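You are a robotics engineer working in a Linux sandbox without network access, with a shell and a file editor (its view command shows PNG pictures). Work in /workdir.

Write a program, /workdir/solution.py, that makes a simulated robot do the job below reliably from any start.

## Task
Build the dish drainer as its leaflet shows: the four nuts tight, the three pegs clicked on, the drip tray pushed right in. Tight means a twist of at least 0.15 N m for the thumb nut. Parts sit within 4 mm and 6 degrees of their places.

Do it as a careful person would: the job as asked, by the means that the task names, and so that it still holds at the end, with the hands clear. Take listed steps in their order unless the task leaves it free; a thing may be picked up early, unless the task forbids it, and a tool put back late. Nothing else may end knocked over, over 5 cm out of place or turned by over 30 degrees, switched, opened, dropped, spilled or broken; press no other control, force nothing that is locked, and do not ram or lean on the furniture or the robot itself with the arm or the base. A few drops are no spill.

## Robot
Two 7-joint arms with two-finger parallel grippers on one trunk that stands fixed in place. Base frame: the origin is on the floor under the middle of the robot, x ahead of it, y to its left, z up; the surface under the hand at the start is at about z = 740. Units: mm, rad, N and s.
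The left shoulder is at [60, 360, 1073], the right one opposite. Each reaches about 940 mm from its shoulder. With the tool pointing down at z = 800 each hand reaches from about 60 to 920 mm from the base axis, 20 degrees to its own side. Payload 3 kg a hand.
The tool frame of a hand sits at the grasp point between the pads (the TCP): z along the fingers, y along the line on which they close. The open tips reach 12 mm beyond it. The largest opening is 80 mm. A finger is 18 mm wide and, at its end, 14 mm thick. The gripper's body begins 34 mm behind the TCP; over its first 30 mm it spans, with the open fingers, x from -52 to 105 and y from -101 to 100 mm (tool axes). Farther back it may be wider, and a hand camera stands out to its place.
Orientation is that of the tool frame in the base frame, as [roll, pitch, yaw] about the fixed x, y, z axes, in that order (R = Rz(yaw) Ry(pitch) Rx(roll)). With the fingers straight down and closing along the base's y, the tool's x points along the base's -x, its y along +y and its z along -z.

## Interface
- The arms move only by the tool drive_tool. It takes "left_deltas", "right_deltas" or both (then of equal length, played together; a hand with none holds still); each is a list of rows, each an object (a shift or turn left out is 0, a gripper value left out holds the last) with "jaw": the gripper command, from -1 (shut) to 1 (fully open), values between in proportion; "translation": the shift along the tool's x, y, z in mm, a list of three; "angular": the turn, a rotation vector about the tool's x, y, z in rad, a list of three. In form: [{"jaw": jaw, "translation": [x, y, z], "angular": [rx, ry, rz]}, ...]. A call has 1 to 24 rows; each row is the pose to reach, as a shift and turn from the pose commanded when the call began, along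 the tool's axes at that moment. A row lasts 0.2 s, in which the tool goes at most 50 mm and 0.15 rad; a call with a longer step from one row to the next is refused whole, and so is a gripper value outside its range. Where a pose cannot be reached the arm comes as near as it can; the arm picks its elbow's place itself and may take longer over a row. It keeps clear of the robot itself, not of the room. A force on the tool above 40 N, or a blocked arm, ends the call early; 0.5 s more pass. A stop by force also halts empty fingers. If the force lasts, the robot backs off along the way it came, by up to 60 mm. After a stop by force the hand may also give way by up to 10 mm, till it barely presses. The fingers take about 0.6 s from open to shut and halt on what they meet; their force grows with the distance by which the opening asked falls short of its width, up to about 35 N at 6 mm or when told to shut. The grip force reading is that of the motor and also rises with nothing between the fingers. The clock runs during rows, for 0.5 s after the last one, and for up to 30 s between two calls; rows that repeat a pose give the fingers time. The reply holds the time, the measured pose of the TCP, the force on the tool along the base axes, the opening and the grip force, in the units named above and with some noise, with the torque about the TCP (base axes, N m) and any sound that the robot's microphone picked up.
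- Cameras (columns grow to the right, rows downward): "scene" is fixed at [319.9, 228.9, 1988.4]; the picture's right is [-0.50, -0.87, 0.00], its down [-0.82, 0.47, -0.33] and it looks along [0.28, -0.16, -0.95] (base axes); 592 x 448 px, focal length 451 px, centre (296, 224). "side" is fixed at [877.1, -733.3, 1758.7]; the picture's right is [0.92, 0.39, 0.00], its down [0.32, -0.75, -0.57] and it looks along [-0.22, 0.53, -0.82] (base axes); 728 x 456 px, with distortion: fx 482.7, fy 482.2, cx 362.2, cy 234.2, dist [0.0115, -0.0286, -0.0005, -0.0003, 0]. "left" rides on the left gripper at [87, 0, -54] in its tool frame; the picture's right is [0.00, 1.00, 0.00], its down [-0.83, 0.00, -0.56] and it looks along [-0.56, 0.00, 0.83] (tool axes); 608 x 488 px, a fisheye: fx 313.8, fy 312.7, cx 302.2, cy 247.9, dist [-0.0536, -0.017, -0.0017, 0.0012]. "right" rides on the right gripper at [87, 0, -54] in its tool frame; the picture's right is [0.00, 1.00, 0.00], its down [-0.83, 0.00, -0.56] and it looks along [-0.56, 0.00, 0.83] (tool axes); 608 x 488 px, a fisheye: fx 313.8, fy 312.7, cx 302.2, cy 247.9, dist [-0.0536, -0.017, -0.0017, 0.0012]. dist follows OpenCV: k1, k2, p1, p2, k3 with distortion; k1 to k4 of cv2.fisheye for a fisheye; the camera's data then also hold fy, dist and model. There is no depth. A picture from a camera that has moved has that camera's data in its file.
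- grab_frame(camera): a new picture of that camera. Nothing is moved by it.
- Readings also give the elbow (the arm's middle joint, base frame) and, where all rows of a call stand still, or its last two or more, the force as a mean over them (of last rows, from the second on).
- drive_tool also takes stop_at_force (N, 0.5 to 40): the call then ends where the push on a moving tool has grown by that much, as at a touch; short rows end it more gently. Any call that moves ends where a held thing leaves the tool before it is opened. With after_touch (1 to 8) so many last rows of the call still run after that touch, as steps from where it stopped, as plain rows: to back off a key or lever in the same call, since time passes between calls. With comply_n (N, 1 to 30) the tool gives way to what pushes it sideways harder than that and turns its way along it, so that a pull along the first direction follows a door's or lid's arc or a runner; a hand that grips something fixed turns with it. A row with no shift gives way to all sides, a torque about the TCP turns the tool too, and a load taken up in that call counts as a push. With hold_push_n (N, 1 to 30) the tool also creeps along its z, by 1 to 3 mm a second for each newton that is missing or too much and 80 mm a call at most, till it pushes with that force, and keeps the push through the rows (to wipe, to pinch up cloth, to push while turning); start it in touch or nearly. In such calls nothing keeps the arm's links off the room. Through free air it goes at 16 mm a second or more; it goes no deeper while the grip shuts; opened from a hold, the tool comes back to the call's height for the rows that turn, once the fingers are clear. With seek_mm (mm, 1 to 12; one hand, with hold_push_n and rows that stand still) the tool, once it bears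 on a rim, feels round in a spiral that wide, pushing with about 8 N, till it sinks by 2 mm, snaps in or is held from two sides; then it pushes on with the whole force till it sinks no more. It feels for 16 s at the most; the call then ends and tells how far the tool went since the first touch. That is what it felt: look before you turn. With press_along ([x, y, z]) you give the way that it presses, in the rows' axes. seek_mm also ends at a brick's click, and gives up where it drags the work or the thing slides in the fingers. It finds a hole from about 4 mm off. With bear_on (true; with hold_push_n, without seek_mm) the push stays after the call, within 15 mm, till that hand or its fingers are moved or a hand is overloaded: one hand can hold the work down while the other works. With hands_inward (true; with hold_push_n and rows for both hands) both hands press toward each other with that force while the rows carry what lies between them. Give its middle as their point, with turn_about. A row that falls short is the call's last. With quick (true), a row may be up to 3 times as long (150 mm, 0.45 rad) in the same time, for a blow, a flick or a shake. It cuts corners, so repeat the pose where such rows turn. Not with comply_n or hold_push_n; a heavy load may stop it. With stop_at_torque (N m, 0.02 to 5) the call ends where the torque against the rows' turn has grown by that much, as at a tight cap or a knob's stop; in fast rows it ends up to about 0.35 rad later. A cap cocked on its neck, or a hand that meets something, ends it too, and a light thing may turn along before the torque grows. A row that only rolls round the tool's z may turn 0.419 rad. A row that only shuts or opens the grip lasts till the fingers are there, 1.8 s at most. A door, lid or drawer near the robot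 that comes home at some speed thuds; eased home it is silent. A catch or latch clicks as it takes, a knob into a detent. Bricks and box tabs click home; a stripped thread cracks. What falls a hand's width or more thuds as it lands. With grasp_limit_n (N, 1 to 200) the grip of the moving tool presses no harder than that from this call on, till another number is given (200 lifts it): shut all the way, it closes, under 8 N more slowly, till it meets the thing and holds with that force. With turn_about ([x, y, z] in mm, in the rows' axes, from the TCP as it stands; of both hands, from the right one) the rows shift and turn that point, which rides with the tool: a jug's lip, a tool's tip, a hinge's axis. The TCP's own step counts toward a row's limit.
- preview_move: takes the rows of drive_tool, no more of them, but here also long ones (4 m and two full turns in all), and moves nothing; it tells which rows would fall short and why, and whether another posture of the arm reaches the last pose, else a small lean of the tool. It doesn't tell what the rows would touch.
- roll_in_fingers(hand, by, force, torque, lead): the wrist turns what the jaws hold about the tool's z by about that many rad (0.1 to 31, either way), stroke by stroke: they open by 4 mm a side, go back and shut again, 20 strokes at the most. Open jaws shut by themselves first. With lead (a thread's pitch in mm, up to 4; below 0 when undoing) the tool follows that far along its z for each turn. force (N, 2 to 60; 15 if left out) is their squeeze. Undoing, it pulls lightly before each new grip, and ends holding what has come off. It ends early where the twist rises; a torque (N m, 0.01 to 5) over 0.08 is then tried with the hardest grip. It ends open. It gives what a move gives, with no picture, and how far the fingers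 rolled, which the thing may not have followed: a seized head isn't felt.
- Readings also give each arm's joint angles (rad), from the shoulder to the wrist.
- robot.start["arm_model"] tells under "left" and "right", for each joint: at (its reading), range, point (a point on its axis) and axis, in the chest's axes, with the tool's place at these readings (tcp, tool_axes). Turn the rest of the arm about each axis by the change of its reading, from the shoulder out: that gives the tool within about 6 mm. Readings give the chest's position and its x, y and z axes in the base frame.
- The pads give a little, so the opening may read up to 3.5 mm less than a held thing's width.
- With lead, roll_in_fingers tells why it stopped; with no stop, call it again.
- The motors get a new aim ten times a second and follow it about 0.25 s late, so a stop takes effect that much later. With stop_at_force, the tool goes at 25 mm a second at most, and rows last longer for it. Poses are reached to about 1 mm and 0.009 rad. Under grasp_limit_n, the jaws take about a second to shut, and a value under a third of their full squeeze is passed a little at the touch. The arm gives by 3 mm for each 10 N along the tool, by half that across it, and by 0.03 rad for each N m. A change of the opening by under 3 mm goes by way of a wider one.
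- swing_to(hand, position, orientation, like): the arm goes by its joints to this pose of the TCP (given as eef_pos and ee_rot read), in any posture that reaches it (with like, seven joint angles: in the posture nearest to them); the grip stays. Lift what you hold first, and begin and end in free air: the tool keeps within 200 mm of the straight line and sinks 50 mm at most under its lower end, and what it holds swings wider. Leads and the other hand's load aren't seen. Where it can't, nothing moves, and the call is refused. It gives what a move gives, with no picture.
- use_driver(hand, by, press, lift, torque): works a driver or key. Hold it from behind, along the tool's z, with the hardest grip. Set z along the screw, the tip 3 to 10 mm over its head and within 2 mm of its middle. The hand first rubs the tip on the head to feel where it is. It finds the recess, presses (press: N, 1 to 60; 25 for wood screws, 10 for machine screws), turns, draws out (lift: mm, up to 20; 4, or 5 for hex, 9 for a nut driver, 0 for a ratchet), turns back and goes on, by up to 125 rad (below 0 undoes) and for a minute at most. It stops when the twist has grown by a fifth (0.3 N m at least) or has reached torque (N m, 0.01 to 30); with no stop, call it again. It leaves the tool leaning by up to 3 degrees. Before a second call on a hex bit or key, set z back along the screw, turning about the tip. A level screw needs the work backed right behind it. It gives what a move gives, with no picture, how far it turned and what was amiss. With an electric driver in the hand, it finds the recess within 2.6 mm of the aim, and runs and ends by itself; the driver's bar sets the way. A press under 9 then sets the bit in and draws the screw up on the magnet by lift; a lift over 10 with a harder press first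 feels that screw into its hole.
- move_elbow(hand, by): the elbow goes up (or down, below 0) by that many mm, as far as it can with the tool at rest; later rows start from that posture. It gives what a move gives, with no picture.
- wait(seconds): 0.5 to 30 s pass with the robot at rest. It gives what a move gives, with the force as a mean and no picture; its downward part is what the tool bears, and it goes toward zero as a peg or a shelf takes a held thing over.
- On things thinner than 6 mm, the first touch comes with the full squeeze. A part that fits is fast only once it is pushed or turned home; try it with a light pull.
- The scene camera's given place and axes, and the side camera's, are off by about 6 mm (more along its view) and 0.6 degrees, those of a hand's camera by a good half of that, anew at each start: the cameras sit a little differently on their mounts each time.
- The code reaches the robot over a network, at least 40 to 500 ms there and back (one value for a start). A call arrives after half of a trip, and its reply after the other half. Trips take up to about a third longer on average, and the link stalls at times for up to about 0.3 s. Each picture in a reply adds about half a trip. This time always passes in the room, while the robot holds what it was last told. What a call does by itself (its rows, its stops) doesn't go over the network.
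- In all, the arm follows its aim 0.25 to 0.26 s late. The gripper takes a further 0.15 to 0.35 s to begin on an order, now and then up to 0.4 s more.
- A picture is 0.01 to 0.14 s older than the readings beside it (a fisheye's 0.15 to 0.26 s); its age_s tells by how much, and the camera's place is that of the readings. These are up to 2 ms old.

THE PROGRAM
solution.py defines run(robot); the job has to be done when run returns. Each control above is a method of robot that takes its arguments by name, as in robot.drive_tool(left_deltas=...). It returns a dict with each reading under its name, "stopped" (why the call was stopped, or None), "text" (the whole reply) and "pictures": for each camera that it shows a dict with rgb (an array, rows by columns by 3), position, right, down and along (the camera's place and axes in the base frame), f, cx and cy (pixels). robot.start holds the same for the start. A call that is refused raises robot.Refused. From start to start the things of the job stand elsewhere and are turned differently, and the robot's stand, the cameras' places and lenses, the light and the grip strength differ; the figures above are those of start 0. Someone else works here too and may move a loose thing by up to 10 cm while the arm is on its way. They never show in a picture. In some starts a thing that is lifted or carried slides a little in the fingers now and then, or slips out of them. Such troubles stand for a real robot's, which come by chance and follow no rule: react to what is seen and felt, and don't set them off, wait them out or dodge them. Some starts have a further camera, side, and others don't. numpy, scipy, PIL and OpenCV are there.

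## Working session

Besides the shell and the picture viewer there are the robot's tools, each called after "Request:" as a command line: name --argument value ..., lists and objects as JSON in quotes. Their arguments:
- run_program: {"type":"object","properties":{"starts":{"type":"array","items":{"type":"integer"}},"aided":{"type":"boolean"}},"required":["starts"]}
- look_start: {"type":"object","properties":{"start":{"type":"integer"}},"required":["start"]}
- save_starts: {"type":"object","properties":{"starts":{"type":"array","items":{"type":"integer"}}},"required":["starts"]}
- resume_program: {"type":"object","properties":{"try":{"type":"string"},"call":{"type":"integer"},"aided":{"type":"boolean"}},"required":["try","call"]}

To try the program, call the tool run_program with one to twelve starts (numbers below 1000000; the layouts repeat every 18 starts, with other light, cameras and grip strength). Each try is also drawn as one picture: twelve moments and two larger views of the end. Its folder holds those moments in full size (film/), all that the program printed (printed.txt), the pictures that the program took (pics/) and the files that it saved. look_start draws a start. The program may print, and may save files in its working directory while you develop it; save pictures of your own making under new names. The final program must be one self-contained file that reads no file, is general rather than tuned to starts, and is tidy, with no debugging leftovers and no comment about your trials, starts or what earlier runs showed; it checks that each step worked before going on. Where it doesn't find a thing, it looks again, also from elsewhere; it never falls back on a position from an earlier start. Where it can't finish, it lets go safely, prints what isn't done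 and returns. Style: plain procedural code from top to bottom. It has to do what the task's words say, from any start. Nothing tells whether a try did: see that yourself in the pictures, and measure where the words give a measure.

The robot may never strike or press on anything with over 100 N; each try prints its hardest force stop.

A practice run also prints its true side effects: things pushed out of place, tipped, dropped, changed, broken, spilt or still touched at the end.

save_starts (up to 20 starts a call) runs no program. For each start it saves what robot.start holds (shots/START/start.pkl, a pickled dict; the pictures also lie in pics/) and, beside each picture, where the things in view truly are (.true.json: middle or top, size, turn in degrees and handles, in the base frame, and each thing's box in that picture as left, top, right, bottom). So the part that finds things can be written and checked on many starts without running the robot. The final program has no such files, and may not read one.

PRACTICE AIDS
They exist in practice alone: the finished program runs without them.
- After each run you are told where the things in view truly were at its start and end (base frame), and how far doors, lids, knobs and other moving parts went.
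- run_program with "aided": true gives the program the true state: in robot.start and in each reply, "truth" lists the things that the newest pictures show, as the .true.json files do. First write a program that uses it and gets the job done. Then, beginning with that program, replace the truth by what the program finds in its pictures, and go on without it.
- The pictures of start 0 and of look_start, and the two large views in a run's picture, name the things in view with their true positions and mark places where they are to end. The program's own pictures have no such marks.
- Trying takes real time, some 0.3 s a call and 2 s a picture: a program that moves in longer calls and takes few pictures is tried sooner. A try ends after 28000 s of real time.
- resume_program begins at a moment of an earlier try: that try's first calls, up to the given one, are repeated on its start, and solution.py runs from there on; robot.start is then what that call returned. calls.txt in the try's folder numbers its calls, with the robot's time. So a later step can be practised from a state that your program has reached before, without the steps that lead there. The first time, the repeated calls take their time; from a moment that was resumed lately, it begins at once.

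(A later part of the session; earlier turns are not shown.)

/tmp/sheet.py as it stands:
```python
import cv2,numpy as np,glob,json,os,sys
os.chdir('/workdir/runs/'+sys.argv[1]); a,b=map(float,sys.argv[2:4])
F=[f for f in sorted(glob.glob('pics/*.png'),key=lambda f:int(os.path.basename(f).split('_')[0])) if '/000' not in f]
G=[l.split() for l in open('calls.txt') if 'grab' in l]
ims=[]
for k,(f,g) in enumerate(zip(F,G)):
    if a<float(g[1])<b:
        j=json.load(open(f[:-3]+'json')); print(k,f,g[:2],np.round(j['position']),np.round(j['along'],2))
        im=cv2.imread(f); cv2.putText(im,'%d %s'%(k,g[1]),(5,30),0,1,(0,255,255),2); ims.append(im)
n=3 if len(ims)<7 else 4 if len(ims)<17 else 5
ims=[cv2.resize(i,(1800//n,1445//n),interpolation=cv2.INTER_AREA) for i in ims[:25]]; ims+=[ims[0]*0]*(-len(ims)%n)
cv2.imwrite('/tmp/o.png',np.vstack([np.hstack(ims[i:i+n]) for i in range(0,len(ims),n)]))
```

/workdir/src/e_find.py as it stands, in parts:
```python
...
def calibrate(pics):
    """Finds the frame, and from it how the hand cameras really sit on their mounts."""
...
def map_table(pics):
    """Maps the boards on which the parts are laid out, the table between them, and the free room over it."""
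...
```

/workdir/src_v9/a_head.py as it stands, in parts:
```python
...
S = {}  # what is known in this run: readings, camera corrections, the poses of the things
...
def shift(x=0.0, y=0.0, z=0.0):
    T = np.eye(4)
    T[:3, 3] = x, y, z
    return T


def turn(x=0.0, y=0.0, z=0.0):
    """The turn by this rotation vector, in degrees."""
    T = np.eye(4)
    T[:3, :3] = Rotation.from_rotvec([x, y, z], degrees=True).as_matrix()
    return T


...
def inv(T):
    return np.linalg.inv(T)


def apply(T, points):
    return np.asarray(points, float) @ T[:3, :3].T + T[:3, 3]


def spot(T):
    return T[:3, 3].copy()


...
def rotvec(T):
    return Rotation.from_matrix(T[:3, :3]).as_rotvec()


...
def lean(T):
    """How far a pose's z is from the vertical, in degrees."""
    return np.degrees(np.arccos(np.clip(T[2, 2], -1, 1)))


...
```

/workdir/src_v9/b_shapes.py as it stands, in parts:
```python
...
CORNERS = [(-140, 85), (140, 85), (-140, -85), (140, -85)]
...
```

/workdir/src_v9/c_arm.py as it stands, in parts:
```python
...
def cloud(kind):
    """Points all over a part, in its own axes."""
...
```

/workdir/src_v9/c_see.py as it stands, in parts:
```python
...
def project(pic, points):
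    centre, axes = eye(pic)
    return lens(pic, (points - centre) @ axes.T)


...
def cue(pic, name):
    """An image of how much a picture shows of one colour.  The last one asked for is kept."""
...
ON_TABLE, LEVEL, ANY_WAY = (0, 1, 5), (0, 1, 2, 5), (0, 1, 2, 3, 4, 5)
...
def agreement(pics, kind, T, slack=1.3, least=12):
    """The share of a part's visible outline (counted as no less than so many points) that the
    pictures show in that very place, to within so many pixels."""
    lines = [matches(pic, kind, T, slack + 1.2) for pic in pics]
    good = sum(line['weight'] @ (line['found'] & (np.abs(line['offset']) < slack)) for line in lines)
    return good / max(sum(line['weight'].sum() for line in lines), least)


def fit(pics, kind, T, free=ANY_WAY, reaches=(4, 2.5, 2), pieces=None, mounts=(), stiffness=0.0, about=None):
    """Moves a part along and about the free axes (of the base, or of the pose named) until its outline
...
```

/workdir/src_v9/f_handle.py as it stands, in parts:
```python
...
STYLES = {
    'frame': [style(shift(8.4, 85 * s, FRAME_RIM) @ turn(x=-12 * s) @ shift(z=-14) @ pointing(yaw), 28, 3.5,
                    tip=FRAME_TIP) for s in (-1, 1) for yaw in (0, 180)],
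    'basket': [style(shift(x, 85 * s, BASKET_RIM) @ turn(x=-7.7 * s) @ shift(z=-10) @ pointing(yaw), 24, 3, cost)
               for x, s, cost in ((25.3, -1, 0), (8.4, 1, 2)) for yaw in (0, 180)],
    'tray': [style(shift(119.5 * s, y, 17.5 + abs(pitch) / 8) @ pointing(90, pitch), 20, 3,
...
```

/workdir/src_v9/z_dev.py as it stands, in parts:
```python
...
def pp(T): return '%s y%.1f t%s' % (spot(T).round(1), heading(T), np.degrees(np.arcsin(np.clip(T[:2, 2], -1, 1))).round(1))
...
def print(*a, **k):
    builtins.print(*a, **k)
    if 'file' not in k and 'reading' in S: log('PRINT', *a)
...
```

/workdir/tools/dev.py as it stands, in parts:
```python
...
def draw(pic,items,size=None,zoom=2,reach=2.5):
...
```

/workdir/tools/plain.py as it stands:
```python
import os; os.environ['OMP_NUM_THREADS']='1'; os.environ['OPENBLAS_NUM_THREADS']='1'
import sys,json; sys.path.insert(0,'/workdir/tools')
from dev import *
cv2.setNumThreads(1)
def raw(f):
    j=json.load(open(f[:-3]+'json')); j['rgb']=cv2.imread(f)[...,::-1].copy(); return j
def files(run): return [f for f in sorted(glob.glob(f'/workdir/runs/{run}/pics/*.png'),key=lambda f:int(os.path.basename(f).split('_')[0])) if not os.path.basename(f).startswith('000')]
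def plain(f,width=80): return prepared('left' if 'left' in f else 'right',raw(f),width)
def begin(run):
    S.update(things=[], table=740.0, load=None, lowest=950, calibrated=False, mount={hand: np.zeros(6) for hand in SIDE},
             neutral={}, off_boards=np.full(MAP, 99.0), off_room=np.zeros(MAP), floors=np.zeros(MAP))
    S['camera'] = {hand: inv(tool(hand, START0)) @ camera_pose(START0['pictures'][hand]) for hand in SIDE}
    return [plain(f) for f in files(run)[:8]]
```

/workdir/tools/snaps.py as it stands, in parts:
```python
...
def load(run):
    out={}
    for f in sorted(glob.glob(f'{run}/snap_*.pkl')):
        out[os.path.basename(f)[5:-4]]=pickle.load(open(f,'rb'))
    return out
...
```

```bash
cd /workdir; sed -n 1,94p src/f_handle.py; sed -n 355,416p src/f_handle.py
```

```text
# ---------------------------------------------------------------- taking parts and setting them down

# How firmly a part is taken to keep its place in the fingers, along and about the tool's axes; and, if it
# slides down or swings under its weight, along and about those of the base.
HELD_FAST, HELD_LOOSELY = np.array([40, 10, 40, 10, 40, 10]), np.array([15, 15, 0.3, 2, 2, 10])
# A part that takes more force than this (N) to lift is caught on something.
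LIFTING_FORCE = {'frame': 20, 'basket': 12, 'tray': 8, 'cup': 6, 'post': 5, 'nut': 5, 'peg': 5}
SPARE_GROUND = np.array([540.0, -300.0])  # parts are set aside as near to this spot as there is room
STANDOFF = 50.0  # a hand comes to a part, and leaves it, along this much of its own axis
FRAME_TIP = 35.0  # degrees; held out level, the frame's weight would lever the fingers open


def tipping(hold, angle, height):
    """The turn that raises the held side of the frame by this angle, about its far side at this height."""
    side = np.sign(hold[1, 3])
    hinge = shift(0, -97 * side, height)
    return hinge @ turn(x=side * angle) @ inv(hinge)


def style(hold, wide, narrow, cost=0.0, skew=0, tip=0):
    """A way to hold a part: the tool's pose in its axes, the opening before and after, and how much it
    is disliked.  With a skew the hand comes rolled by that, and the part swings into line as the fingers shut.
    With a tip the part is tipped by that as it is lifted."""
    return {'grip': hold, 'reach': hold @ turn(x=skew), 'carry': tipping(hold, tip, FRAME_RIM) @ hold,
            'wide': wide, 'narrow': narrow, 'cost': cost + abs(skew) / 12}


def grips_at(point, back, pitches, wide, narrow, cost=0.0, yaws=(0,), skews=(0,)):
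    """Grips at a point of an upright part, pitched either way, with the tool so far back from there."""
    return [style(shift(*point) @ pointing(yaw, pitch) @ shift(z=-back), wide, narrow, cost + abs(pitch) / 40, skew)
            for pitch in np.union1d(pitches, np.negative(pitches)) for yaw in yaws for skew in skews]


STYLES = {
    'frame': [style(shift(8.4, 85 * s, FRAME_RIM) @ turn(x=-12 * s) @ shift(z=-14) @ pointing(yaw), 28, 3.5,
                    tip=FRAME_TIP) for s in (-1, 1) for yaw in (0, 180)],
    'basket': [style(shift(x, 85 * s, BASKET_RIM) @ turn(x=-7.7 * s) @ shift(z=-10) @ pointing(yaw), 24, 3, cost)
               for x, s, cost in ((25.3, -1, 0), (8.4, 1, 2)) for yaw in (0, 180)],
    'tray': [style(shift(119.5 * s, y, 17.5 + abs(pitch) / 8) @ pointing(90, pitch), 20, 3,
                   abs(y + 30) / 100 + abs(pitch) / 30)
             for s in (-1, 1) for y in (-50, -30, -10) for pitch in (-18, 0, 18)]
            + [style(shift(x, -83.5, 17.5) @ pointing(yaw), 18, 3, 0.4 + abs(x) / 100)
               for x in (-55, 0, 55) for yaw in (0, 180)],
    'cup': [way for y, z in ((0, 88), (-20, 88), (20, 88), (-28, 92), (28, 92))
            for way in grips_at((0, y, z), 0, (0, 12, 19, 26, 38), 76, 56, abs(y) / 50 + (z - 88) / 8, (90,))]
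           + [way for x in (0, -11, 11) for way in grips_at((x, 41, 93), 0, (0, 25), 22, 2, 2, (0, 180), (0, -14, 14))]
           + grips_at((0, 41, 93), 0, (45,), 22, 2, 3, (0, 180)),
    'post': grips_at((0, 0, 140), 0, (0, 15, 28, 40), 36, 12)
            + [way for z, back, pitch in ((130, 12, 55), (130, 10.5, 70), (130, 8, 90), (95, 10.5, 70), (95, 8, 90),
                                          (60, 8, 90), (30, 8, 90), (12, 8, 90), (15, 10.5, 110), (15, 12, 125),
                                          (143, 8, 90))
               for way in grips_at((0, 0, z), back, (pitch,), 26, 12, 1 + abs(130 - z) / 50)],
    'peg': grips_at((0, 0, 44), 0, (0, 15, 30), 34, 12) + grips_at((0, 0, 14), 6, (65, 75, 90), 38, 21, 1),
    'nut': grips_at((0, 0, 8.5), 6, (0,), 42, 25) + grips_at((0, 0, 11), 8, (0, 12, 22, 32, 42, 52, 65), 40, 25, 1.5)
           + grips_at((0, 0, 8.5), 6, (75, 90), 40, 25, 1.5) + grips_at((0, 0, 7.5), 8, (133, 138), 40, 25, 1.5),
}
FRAME_SLIDE = [style(way['grip'], way['wide'], way['narrow']) for way in STYLES['frame']]
# The tray is pushed by its handle with the leading edges of both fingertips.
TRAY_PUSH = [style(shift(*TRAY_HANDLE) @ pointing(yaw, pitch) @ shift(9 * np.sign(pitch), 0, -12), 16, 16)
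             for yaw, pitch in ((90, 17), (90, 24), (90, 32), (270, -9), (270, -18), (270, -28))]
# The poses of the fingertips that push a fallen post, over the ground beside it.
FINGERTIPS = np.array([shift(z=15 + abs(pitch) / 7.5) @ pointing(yaw, pitch)
                       for yaw in range(0, 360, 30) for pitch in (0, -15, 15, -30)])


def spins(kind):
    """The turns about its own axis that leave a part looking the same."""
    return np.array([turn(z=360 * k / SYMMETRY[kind]) for k in range(SYMMETRY[kind])])


def reaching(hand, poses, width, things, rise):
    """How awkward it is to bring the hand to each of these poses, and to raise it from there."""
    costs = effort(hand, poses, width, things)
    for stage in (poses @ shift(z=-STANDOFF), raised(poses, rise)):
        usable = np.isfinite(costs)
        if usable.any():
            costs[usable] = np.maximum(costs[usable], effort(hand, stage[usable], width, things))
    return costs


def plan(thing, paths, styles=None, lifted=True, things=None):
    """The easiest way to grip a part and lead it along one of these paths of poses, or None."""
    kind, things, best = thing['kind'], things or others(thing), {'cost': np.inf}
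    routes = np.array([np.array(path) @ spin for path in paths for spin in spins(kind)])
    for way in sorted(styles or STYLES[kind], key=lambda way: way['cost']):
        for hand in SIDE:
            cost = way['cost'] + 0.2 * (hand != S['hand']) + 2 * max(S['tried'].count((hand, id(way))) - 1, 0)
            if cost >= best['cost']:
                continue
            poses = thing['pose'] @ spins(kind) @ way['reach']
            taking = reaching(hand, poses, way['wide'], things, lifted * lift(kind))
            if cost + taking.min() >= best['cost']:


def plan_slide(post):
    """The shortest free shift of the drainer, never away from its tray, that gives a hand room at a fallen post."""
    frame, things = S['frame']['pose'], others(post, *drainer())
    fixed, body = [thing for thing in things if thing['kind'] not in ('nut', 'peg')], points_of(drainer())
    wanted = min(straddling(post['pose'], fixed + drainer()) - 0.8, straddling(post['pose'], fixed) + 0.5)
    gap = np.clip(cdist(body, points_of([post])).min() - 1, 1, 4)
    for offset in sorted(product(range(-90, 91, 15), range(-160, -19, 20)), key=np.linalg.norm):
        steps = np.outer(np.linspace(1, 0.1, 10), frame[:3, :2] @ offset)
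        feet = np.array([spot(frame @ seat) for seat in SEATS['post']]) + steps[0]
        if on_map('off_boards', feet).min() < 18 or on_map('off_table', feet).max() > -10:
            continue
        moved = [dict(thing, pose=shift(*steps[0]) @ thing['pose']) for thing in drainer()]
        if straddling(post['pose'], fixed + moved) < wanted and all(
                cdist(body + step, points_of(near)).min() > least
                for near, least in (([post], gap), (things, 6)) for step in steps):
            return shift(*steps[0])
    return None


def slide_drainer(post):
    """Draws the drainer by the frame's rim away from a fallen post.  Tells whether there was a way to."""
    frame = S['frame']
    locate_drainer()
    change = plan_slide(post)
    way = change is not None and plan(frame, [[change @ frame['pose']]], FRAME_SLIDE, lifted=False)
    if way:
        close_on(frame, way)
        hand, start = way['hand'], tool(way['hand'])
        move(hand, change @ aim(hand), stride=4, rest=1, stop_at_force=20)
        shift_drainer(shift(*(spot(tool(hand)) - spot(start))[:2]))
        let_go(frame)
        locate_drainer()
    return bool(way)


def make_room(thing, paths=()):
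    """Sets a part aside, or gets it clear if it is a post, or else sets aside the nearest of those that crowd it."""
    crowd = [other for other in nearest_to(thing, 'nut', 'peg', 'cup')
             if 0 < np.linalg.norm(middle(other) - middle(thing)) < 170]
    return (set_aside(thing, paths) or thing['kind'] == 'post' and (rake(thing) or slide_drainer(thing))
            or any(set_aside(other) for other in crowd[:3]))


def hover(base, seat, height):
    """Holds the load this high over its seat on the base, with a fresh look at both.  Gives the seat's pose."""
    hand, load, kind, checked = S['hand'], S['load'], S['load']['kind'], False
    for _ in range(5):
        target = raised(base['pose'] @ seat, height) @ load['grip']
        if apart(tool(hand), target)[0] > 20:
            travel(hand, target)
        else:
            move(hand, target, stride=8, swing=3, rest=2)
        pics = regard()
        if kind != 'nut' and agreement(pics, kind, load['pose'], 2.5) < (SURE if kind == 'post' else 0.35):
            raise Trouble('the %s is not seen well enough in the fingers' % kind)
        if not follow_drainer(pics) and not checked:
            checked = locate_drainer()
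        if coincide(raised(base['pose'] @ seat, height), load['pose'], 3, 1.5):
            return base['pose'] @ seat
    raise Trouble('the %s cannot be lined up with its place' % kind)
```

```bash
cd /workdir; sed -n 1,95p src/g_steps.py; python3 /tmp/sheet.py 038_start1017 1445 1515 >/dev/null
```

```text
# ---------------------------------------------------------------- the steps of the leaflet

# The room that the drainer, its cup holder and the tray's way into it take up, in the frame's axes.
SITE = np.array([(-152, 152, -113, 97, 0, 1), (140, 209, -49, 49, 0, 1), (-121, 121, -317, -85, 0, 1)], float)
ELBOW_ROOM = {'nut': 62, 'peg': 62, 'cup': 40, 'post': 40, 'holder': 25, 'tray': 20, 'basket': 20}
TRAY_PATH = np.array([shift(0, -200, 45), shift(0, -200), shift(0, -155)])
TRAY_SLIDE = np.array([shift(y=y) for y in (-160, -100, -70, -40, 0)])
TIGHT = 0.23  # N m
TIGHT_ENOUGH = 0.18  # N m, reached twice in a row, where the fingers slip before that
THREAD = 1.0  # mm for each turn
NUT_ON_STUD = 5.7  # how high over its seat a nut stands before it is turned


def site_costs(sites, things, slack=0):
    """How badly each of these poses suits the frame, and for each the small parts that would have to make room."""
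    feet = np.array([[x, y, 0, 1] for x in (-140, 0, 140) for y in (-85, 0, 85)])
    lane = np.array([[x, y, 0, 1] for x in (-121, 0, 121) for y in (-160, -220, -280, -317)])
    feet, lane = (sites @ feet.T).transpose(0, 2, 1), (sites @ lane.T).transpose(0, 2, 1)
    clear = np.minimum(on_map('off_boards', feet).min(1) - 12, on_map('off_boards', lane).min(1))
    firm = np.maximum(on_map('off_table', feet).max(1) + 10, on_map('off_table', lane[:, ::4]).max(1) - 25)
    costs = np.maximum(30 - clear, 0) / 15 + np.maximum(firm + 25, 0) / 25
    costs[(clear <= 14 - slack) | (firm >= slack)] = np.inf
    blockers = [[] for _ in sites]
    for thing in things:
        points = points_of([thing]) * [1, 1, 0]
        points = points[np.unique(np.round(points / 15), axis=0, return_index=True)[1]]
        for k in np.flatnonzero(np.isfinite(costs)):
            gap = gap_to_boxes((points - spot(sites[k]) * [1, 1, 0]) @ sites[k, :3, :3], SITE)
            if gap < ELBOW_ROOM[thing['kind']] - slack:
                costs[k] += 1.5 if thing['kind'] in ('nut', 'peg', 'cup') else np.inf
                blockers[k].append(thing)
    return costs, blockers


def least_effort(hand, kind, path, styles, things):
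    """How awkward it is, with the best of these grips, to lead a part along a path of poses."""
    turns = spins(kind)[::1 + SYMMETRY[kind] // 8]
    poses = np.array([T @ spin @ way['grip'] for way in styles for spin in turns for T in path])
    costs = effort(hand, poses, styles[0]['wide'], [thing for thing in things if thing['kind'] != kind])
    return costs.reshape(-1, len(path)).max(1).min()


def nearer_hand(kind):
    return 'left' if points_of(loose(kind))[:, 1].mean() > 0 else 'right'


def choose_site():
    """The pose for the frame, its front toward the robot, in which the rest of the work is easiest."""
    sites = np.array([shift(x, y, S['table']) @ turn(z=yaw)
                      for x in range(520, 760, 25) for y in range(-140, 150, 14) for yaw in range(-108, -71, 9)])
    costs, blockers = site_costs(sites, others(S['frame']))
    costs += np.abs(sites[:, 0, 3] - 570) / 100 + np.abs(sites[:, 0, 0]) * 1.5
    best = (np.inf, None)
    for k in np.argsort(costs)[:40]:
        if costs[k] >= best[0]:
            break
        site, things = sites[k], others(S['frame'], *blockers[k]) + [{'kind': 'frame', 'pose': sites[k]}]
        cost = costs[k] + least_effort(nearer_hand('tray'), 'tray', site @ TRAY_PATH, STYLES['tray'][4::9], things)
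        cost += min(least_effort(hand, 'tray', site @ TRAY_SLIDE, TRAY_PUSH, things) for hand in SIDE)
        for kind in ('cup', 'post'):
            paths = [[seat, raised(seat, lift(kind))] for seat in site @ SEATS[kind]]
            cost += max(least_effort(nearer_hand(kind), kind, path, STYLES[kind][:7], things) for path in paths)
        for seat in site @ SEATS['basket'][0] @ SEATS['nut']:
            cost += min(least_effort(hand, 'nut', [seat], STYLES['nut'][:1], things) + (hand != nearer_hand('nut'))
                        for hand in SIDE)
        best = min(best, (cost, k), key=lambda item: item[0])
    if best[1] is None:
        raise Trouble('there is no room to build in')
    return sites[best[1]], blockers[best[1]]


def frame_has_room():
    """Whether the frame stands flat on the table, with a free way for the tray."""
    costs, blockers = site_costs(S['frame']['pose'][None], others(S['frame'], *loose('tray')), 10)
    return lean(S['frame']['pose']) < 1 and costs[0] < np.inf and not blockers[0]


def place_frame():
    """Stands the frame where there is room to slide the tray in from its front."""
    frame = S['frame']
    S['site'], blockers = choose_site()
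    for _ in range(3 * len(blockers)):
        if blockers and make_room(blockers[0]):
            blockers = site_costs(S['site'][None], loose('nut', 'peg', 'cup'))[1][0]
    if blockers:
        raise Trouble('the place for the frame is not free')
    if not take(frame, [[S['site'], raised(S['site'], lift('frame'))]]):
        raise Trouble('the frame is out of reach')
    put_down(S['site'])
    locate(frame)
    if not frame_has_room():
        raise Trouble('the frame does not stand where it should')
    S['site'] = frame['pose'] = on_table(frame['pose'])
```

View /tmp/o.png

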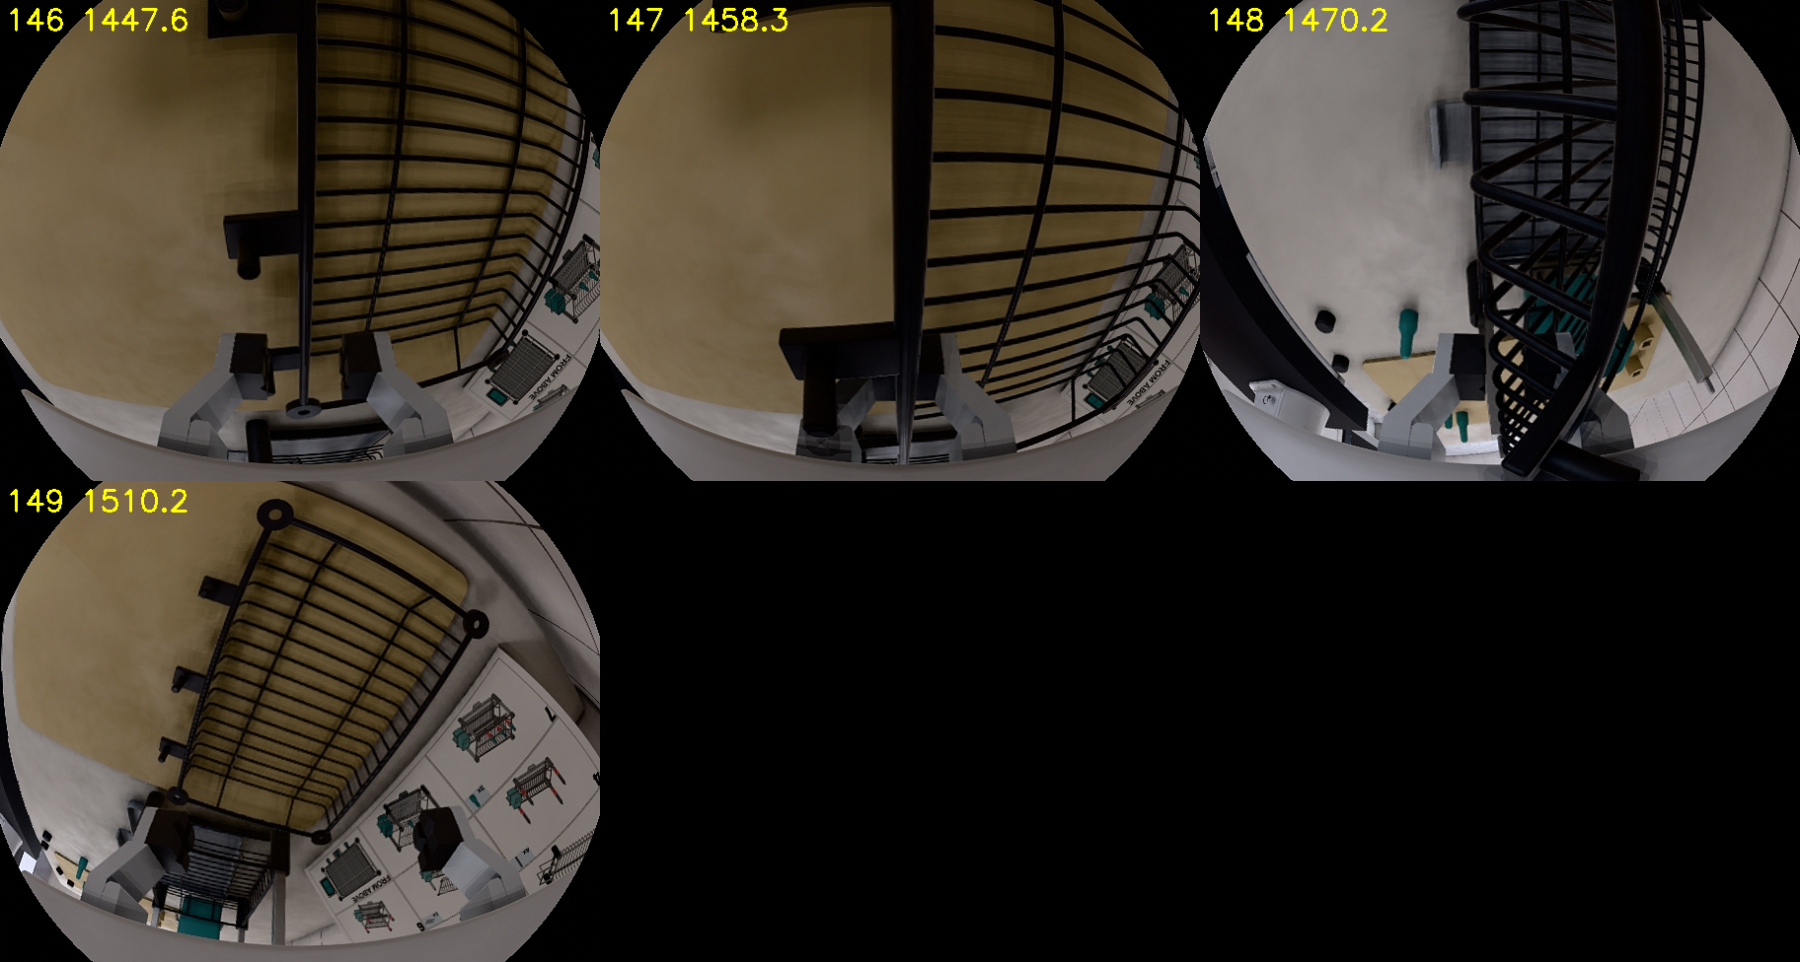

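```bash
cd /workdir; cat > /tmp/s2.py <<'E'
import sys; sys.path.insert(0,'/workdir/tools')
from plain import *
run='038_start1017'
if not os.path.exists('/tmp/st1017.pkl'):
    S['robot'].start=pickle.load(open('/workdir/shots/1017/start.pkl','rb'))
    pics=begin(run); rest=files(run)[8:14]
    solution.views=lambda *a,**k:[plain(rest.pop(0)) for _ in range(3)]
    calibrate(pics); map_table(pics); pickle.dump({k:v for k,v in S.items() if k not in('clouds',)},open('/tmp/st1017.pkl','wb'))
S.update(pickle.load(open('/tmp/st1017.pkl','rb')))
F=files(run)
if __name__=='__main__':
    p=plain(F[148],16); at=p['tool']; print(pp(at))
    fr=S['frame']['pose']=max((fit([plain(F[142]),plain(F[143])],'frame',shift(x,y,S['table'])@turn(z=-90),ON_TABLE,(20,12,8,5,3)) for x in (570,595,620) for y in (14,42,70)),key=lambda T:agreement([plain(F[142])],'frame',T)); print('frame',pp(fr))
    T=fit([p],'frame',fr,ON_TABLE,(5,3,2)); print('frame 148',pp(T),agreement([p],'frame',T))
    q=plain(F[147],3)
    way=max(STYLES['basket'],key=lambda w:agreement([q],'basket',fit([q],'basket',q['tool']@inv(w['grip']),ANY_WAY,(8,5,3,2))))
    G=way['grip']; print(G); best=(0,None)
    for a in range(20,100,5):
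        guess=at@shift(z=-10)@turn(x=a)@shift(z=10)@inv(G)
        T=fit([p],'basket',guess,ANY_WAY,(20,14,10,6,4,3,2,2),stiffness=0.3,about=shift(*spot(at))); s=agreement([p],'basket',T)
        print(a,'%.0f %.2f %.2f'%(lean(T),s,agreement([p],'basket',T,2.5)),apply(inv(at)@T,[25.3,-85,32.4]),np.degrees(rotvec(inv(at)@T@G))); best=max(best,(s,T),key=lambda i:i[0])
    print(apply(best[1],cloud('basket')).min(0))
    cv2.imwrite('/tmp/o.png',draw(p,[('basket',best[1])])[...,::-1])
E
time python3 /tmp/s2.py; grep -h "closed.*basket" runs/0[23]*/dev.log | awk '{print $(NF-2)}' | sort | uniq -c | tr '\n' ';'; grep -h "hover.*" runs/03[4-7]*/calls.log | grep -o "w [0-9.]*" | sort -k2 -n | uniq -c | head -20 | tr '\n' ';'
```

```text
   0.0 #0  calibrated [662.9  21.5 741.1] y178.9 t[0. 0.] {'right': array([-1.9,  1.1,  5.4,  3.6, -4.9, -1.6]), 'left': array([-2. ,  2.2,  2.8,  1. , -1. ,  2.6])}
[533.3  28.  938. ] y84.8 t[ 7.3 -0.9]
frame [622.7  41.6 741.1] y-98.9 t[0. 0.]
frame 148 [622.5  41.6 741.1] y-98.9 t[0. 0.] 0.5010146394948203
[[ -1.     0.     0.    25.3 ]
 [  0.     0.99   0.13 -83.66]
 [  0.     0.13  -0.99  22.49]
 [  0.     0.     0.     1.  ]]
20 22 0.10 0.19 [  0.38  -0.35 -10.01] [21.7  -0.07  0.48]
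25 27 0.11 0.19 [  3.5    1.12 -13.47] [26.04 -3.05  0.04]
30 31 0.13 0.22 [ 1.07  2.51 -8.92] [30.34  0.73 -2.18]
35 38 0.19 0.26 [ 1.01  4.08 -9.68] [37.96  0.41 -1.33]
40 41 0.19 0.25 [  2.34   1.78 -10.22] [40.58 -2.11 -2.45]
45 45 0.14 0.22 [ 1.79  3.64 -9.08] [44.68 -1.98 -1.3 ]
50 48 0.13 0.21 [ 0.78 -2.4  -8.84] [47.11  2.94  3.49]
55 55 0.12 0.21 [ 1.58  0.28 -8.14] [54.93 -0.77  0.94]
60 61 0.13 0.21 [  2.95   0.39 -15.06] [60.94 -0.27  0.05]
65 68 0.15 0.22 [ 2.8   3.82 -9.22] [67.63 -1.68 -2.8 ]
70 69 0.10 0.17 [  2.48   1.28 -11.51] [68.17 -0.08 -1.07]
75 78 0.14 0.20 [ 2.74  0.54 -9.95] [77.25 -0.35  0.11]
80 78 0.15 0.20 [ 2.13  0.26 -9.62] [77.17 -0.11  0.19]
85 89 0.09 0.13 [ 0.33  1.85 -9.59] [88.76 -0.86 -0.85]
90 89 0.07 0.12 [  0.34   0.24 -10.24] [88.64 -0.39  0.53]
95 92 0.05 0.07 [ 0.36  1.02 -8.45] [91.41  0.29 -0.98]
[ 505.22 -113.79  820.77]
      2 2.6;      6 2.7;     10 2.8;     11 2.9;     15 3.0;      9 3.1;      2 3.2;      1 3.3;     32 w ;     13 w 2.8;      5 w 2.9;     11 w 3.0;      2 w 4.0;      2 w 4.1;     14 w 11.0;     31 w 11.1;     17 w 11.2;      2 w 11.3;     18 w 11.4;     26 w 11.5;     36 w 11.6;      9 w 11.7;     14 w 11.8;     13 w 11.9;      2 w 12.3;      3 w 12.4;      4 w 12.5;      7 w 12.7;
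real	0m7.438s
user	0m7.100s
sys	0m0.274s
```

View /tmp/o.png

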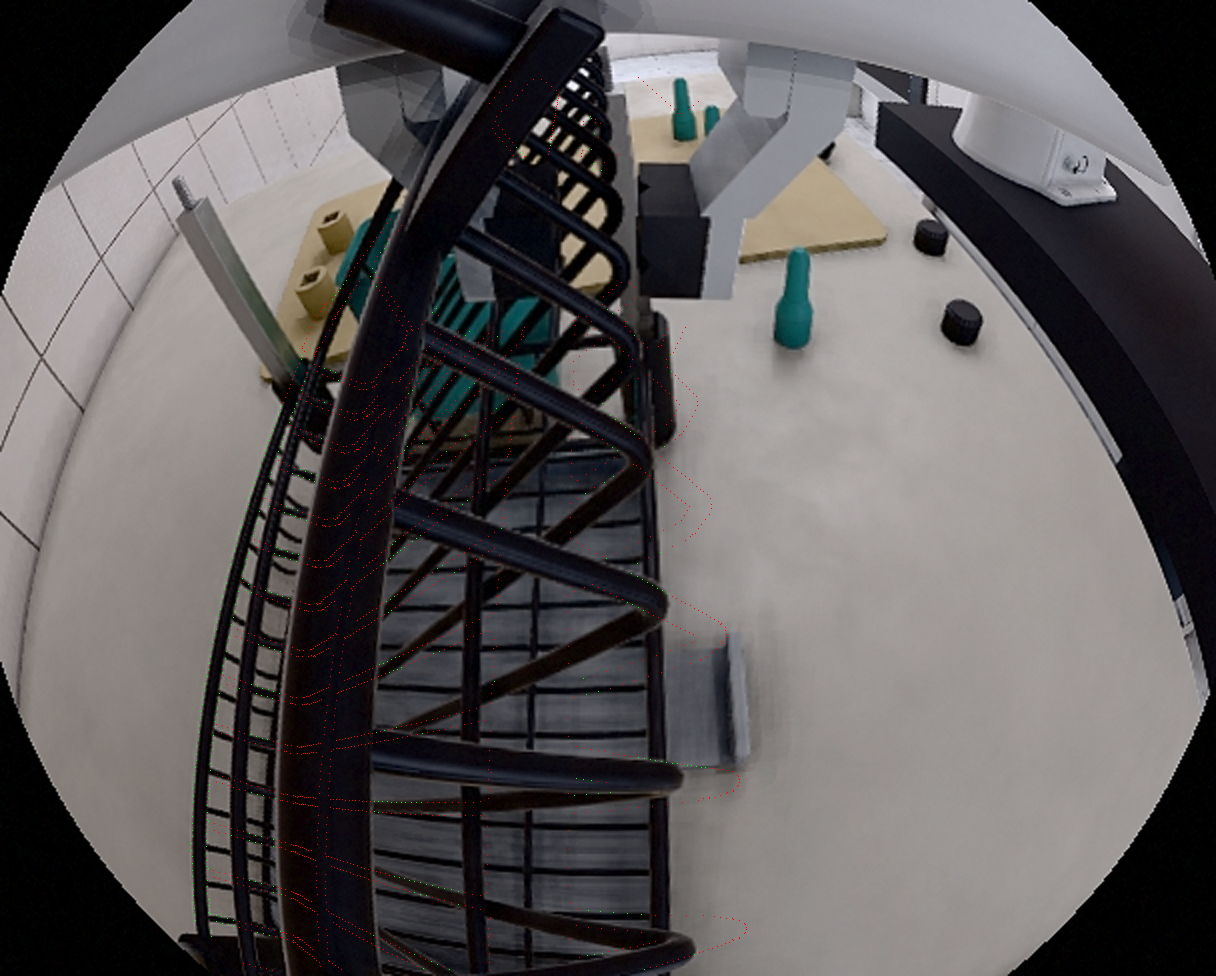

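```bash
cd /tmp; cat > /tmp/s3.py <<'E'
from s2 import *
p=plain(F[148],20); at=p['tool']; G=STYLES['basket'][0]['grip']
if abs(G[0,0]+1)>0.1: G=STYLES['basket'][1]['grip']
dark=np.float32(cue(p,'dark')>0.75)
from scipy.optimize import minimize
def pose(v): return at@shift(v[0],v[1],v[2]-10)@turn(v[3],v[4],v[5])@shift(z=10)@inv(G)
# clicked in the drawn (flipped, x2) picture: bends of side wires, rim joints
flip=lambda q:np.array([(1216-q[0])/2,(976-q[1])/2])
bends=[flip(q) for q in ((688,948),(675,777),(660,600),(643,462),(632,352),(620,268),(612,208))]
joints=[flip(q) for q in ((335,900),(328,740),(342,600),(367,480),(398,325),(438,228),(480,165))]
best=[]
for k in range(6,15):
    xs=np.linspace(-118,118,15)[::-1][k::-1][:7] if G[0,0]<0 else np.linspace(-118,118,15)[k::-1][:7]
    B=np.array([(x,-80.5,3.5) for x in xs]); J=np.array([(x,-85,32.4) for x in xs])
    f=lambda v:np.sum((project(p,apply(pose(v),B))-bends)**2)+0.3*np.sum((project(p,apply(pose(v),J))-joints)**2)
    r=minimize(f,[0,10,-10,45,0,0],method='Powell'); T=pose(r.x)
    T2=fit([p],'basket',T,ANY_WAY,(14,10,6,4,3,2,2),stiffness=0.1,about=shift(*spot(at)))
    print(k,round(r.fun),r.x.round(1),'%.2f'%agreement([p],'basket',T2,2.5),apply(inv(at)@T2,[25.3,-85,32.4]),np.degrees(rotvec(inv(at)@T2@G))); best.append((agreement([p],'basket',T2,2.5),T2))
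T=max(best,key=lambda i:i[0])[1]; fr=shift(622.7,41.6,741.1)@turn(z=-98.9)
print('rings in frame',apply(inv(fr)@T,[(x,y,32.4) for x,y in CORNERS]), 'tool',spot(inv(fr)@at))
cv2.imwrite('/tmp/o.png',draw(p,[('basket',T)])[...,::-1])
for a,b in ((149,150),(153,153),(156,157)):
    P=[plain(F[a]),plain(F[b])]
    T=max((fit(P,'frame',shift(x,y,S['table'])@turn(z=w),ON_TABLE,(20,12,8,5,3)) for x in (640,676) for y in (90,127) for w in (-79,-90)),key=lambda T:agreement(P,'frame',T)); print(a,pp(T),agreement(P,'frame',T))
E
time python3 s3.py
```

```text
6 559 [86.4 20.3  7.9 79.3 -3.2 -1. ] 0.35 [86.05 22.44 -4.23] [81.7  -1.35 -1.56]
7 559 [69.5 21.1  7.4 79.4 -3.2 -1. ] 0.32 [69.97 20.25 -2.69] [80.6  -2.47 -2.5 ]
8 559 [52.7 21.8  6.9 79.4 -3.2 -1. ] 0.30 [53.26 20.99 -3.26] [80.53 -2.48 -2.47]
9 559 [35.8 22.6  6.4 79.3 -3.2 -1. ] 0.36 [35.14 21.82 -3.89] [81.56 -0.17 -0.13]
10 559 [19.  23.3  6.  79.4 -3.2 -1. ] 0.35 [18.38 23.66 -3.96] [82.06 -0.63 -0.72]
11 559 [ 2.2 24.1  5.5 79.4 -3.1 -1. ] 0.36 [ 1.53 23.96 -4.01] [82.09 -0.64 -0.74]
12 559 [-14.6  24.8   5.   79.4  -3.2  -1. ] 0.35 [-13.77  25.67  -3.16] [80.75 -2.82 -2.76]
13 559 [-31.5  25.6   4.5  79.4  -3.2  -1. ] 0.33 [-30.47  26.66  -3.72] [80.71 -2.9  -2.86]
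14 559 [-48.3  26.4   4.   79.4  -3.2  -1. ] 0.33 [-49.01  24.72  -4.09] [82.09 -0.7  -0.82]
rings in frame [[-140.08  -42.27   35.82]
 [ 139.9   -39.36   35.11]
 [-139.42  -64.67  204.34]
 [ 140.56  -61.76  203.62]] tool [ 27.25 -86.21 196.86]
149 [677.6 126.  741.1] y-78.9 t[0. 0.] 0.8508625178111935
153 [677.3 126.  741.1] y-78.7 t[0. 0.] 0.6836626455292691
156 [677.6 126.1 741.1] y-78.8 t[0. 0.] 0.8872370450094405
real	0m5.986s
user	0m5.736s
sys	0m0.151s
```

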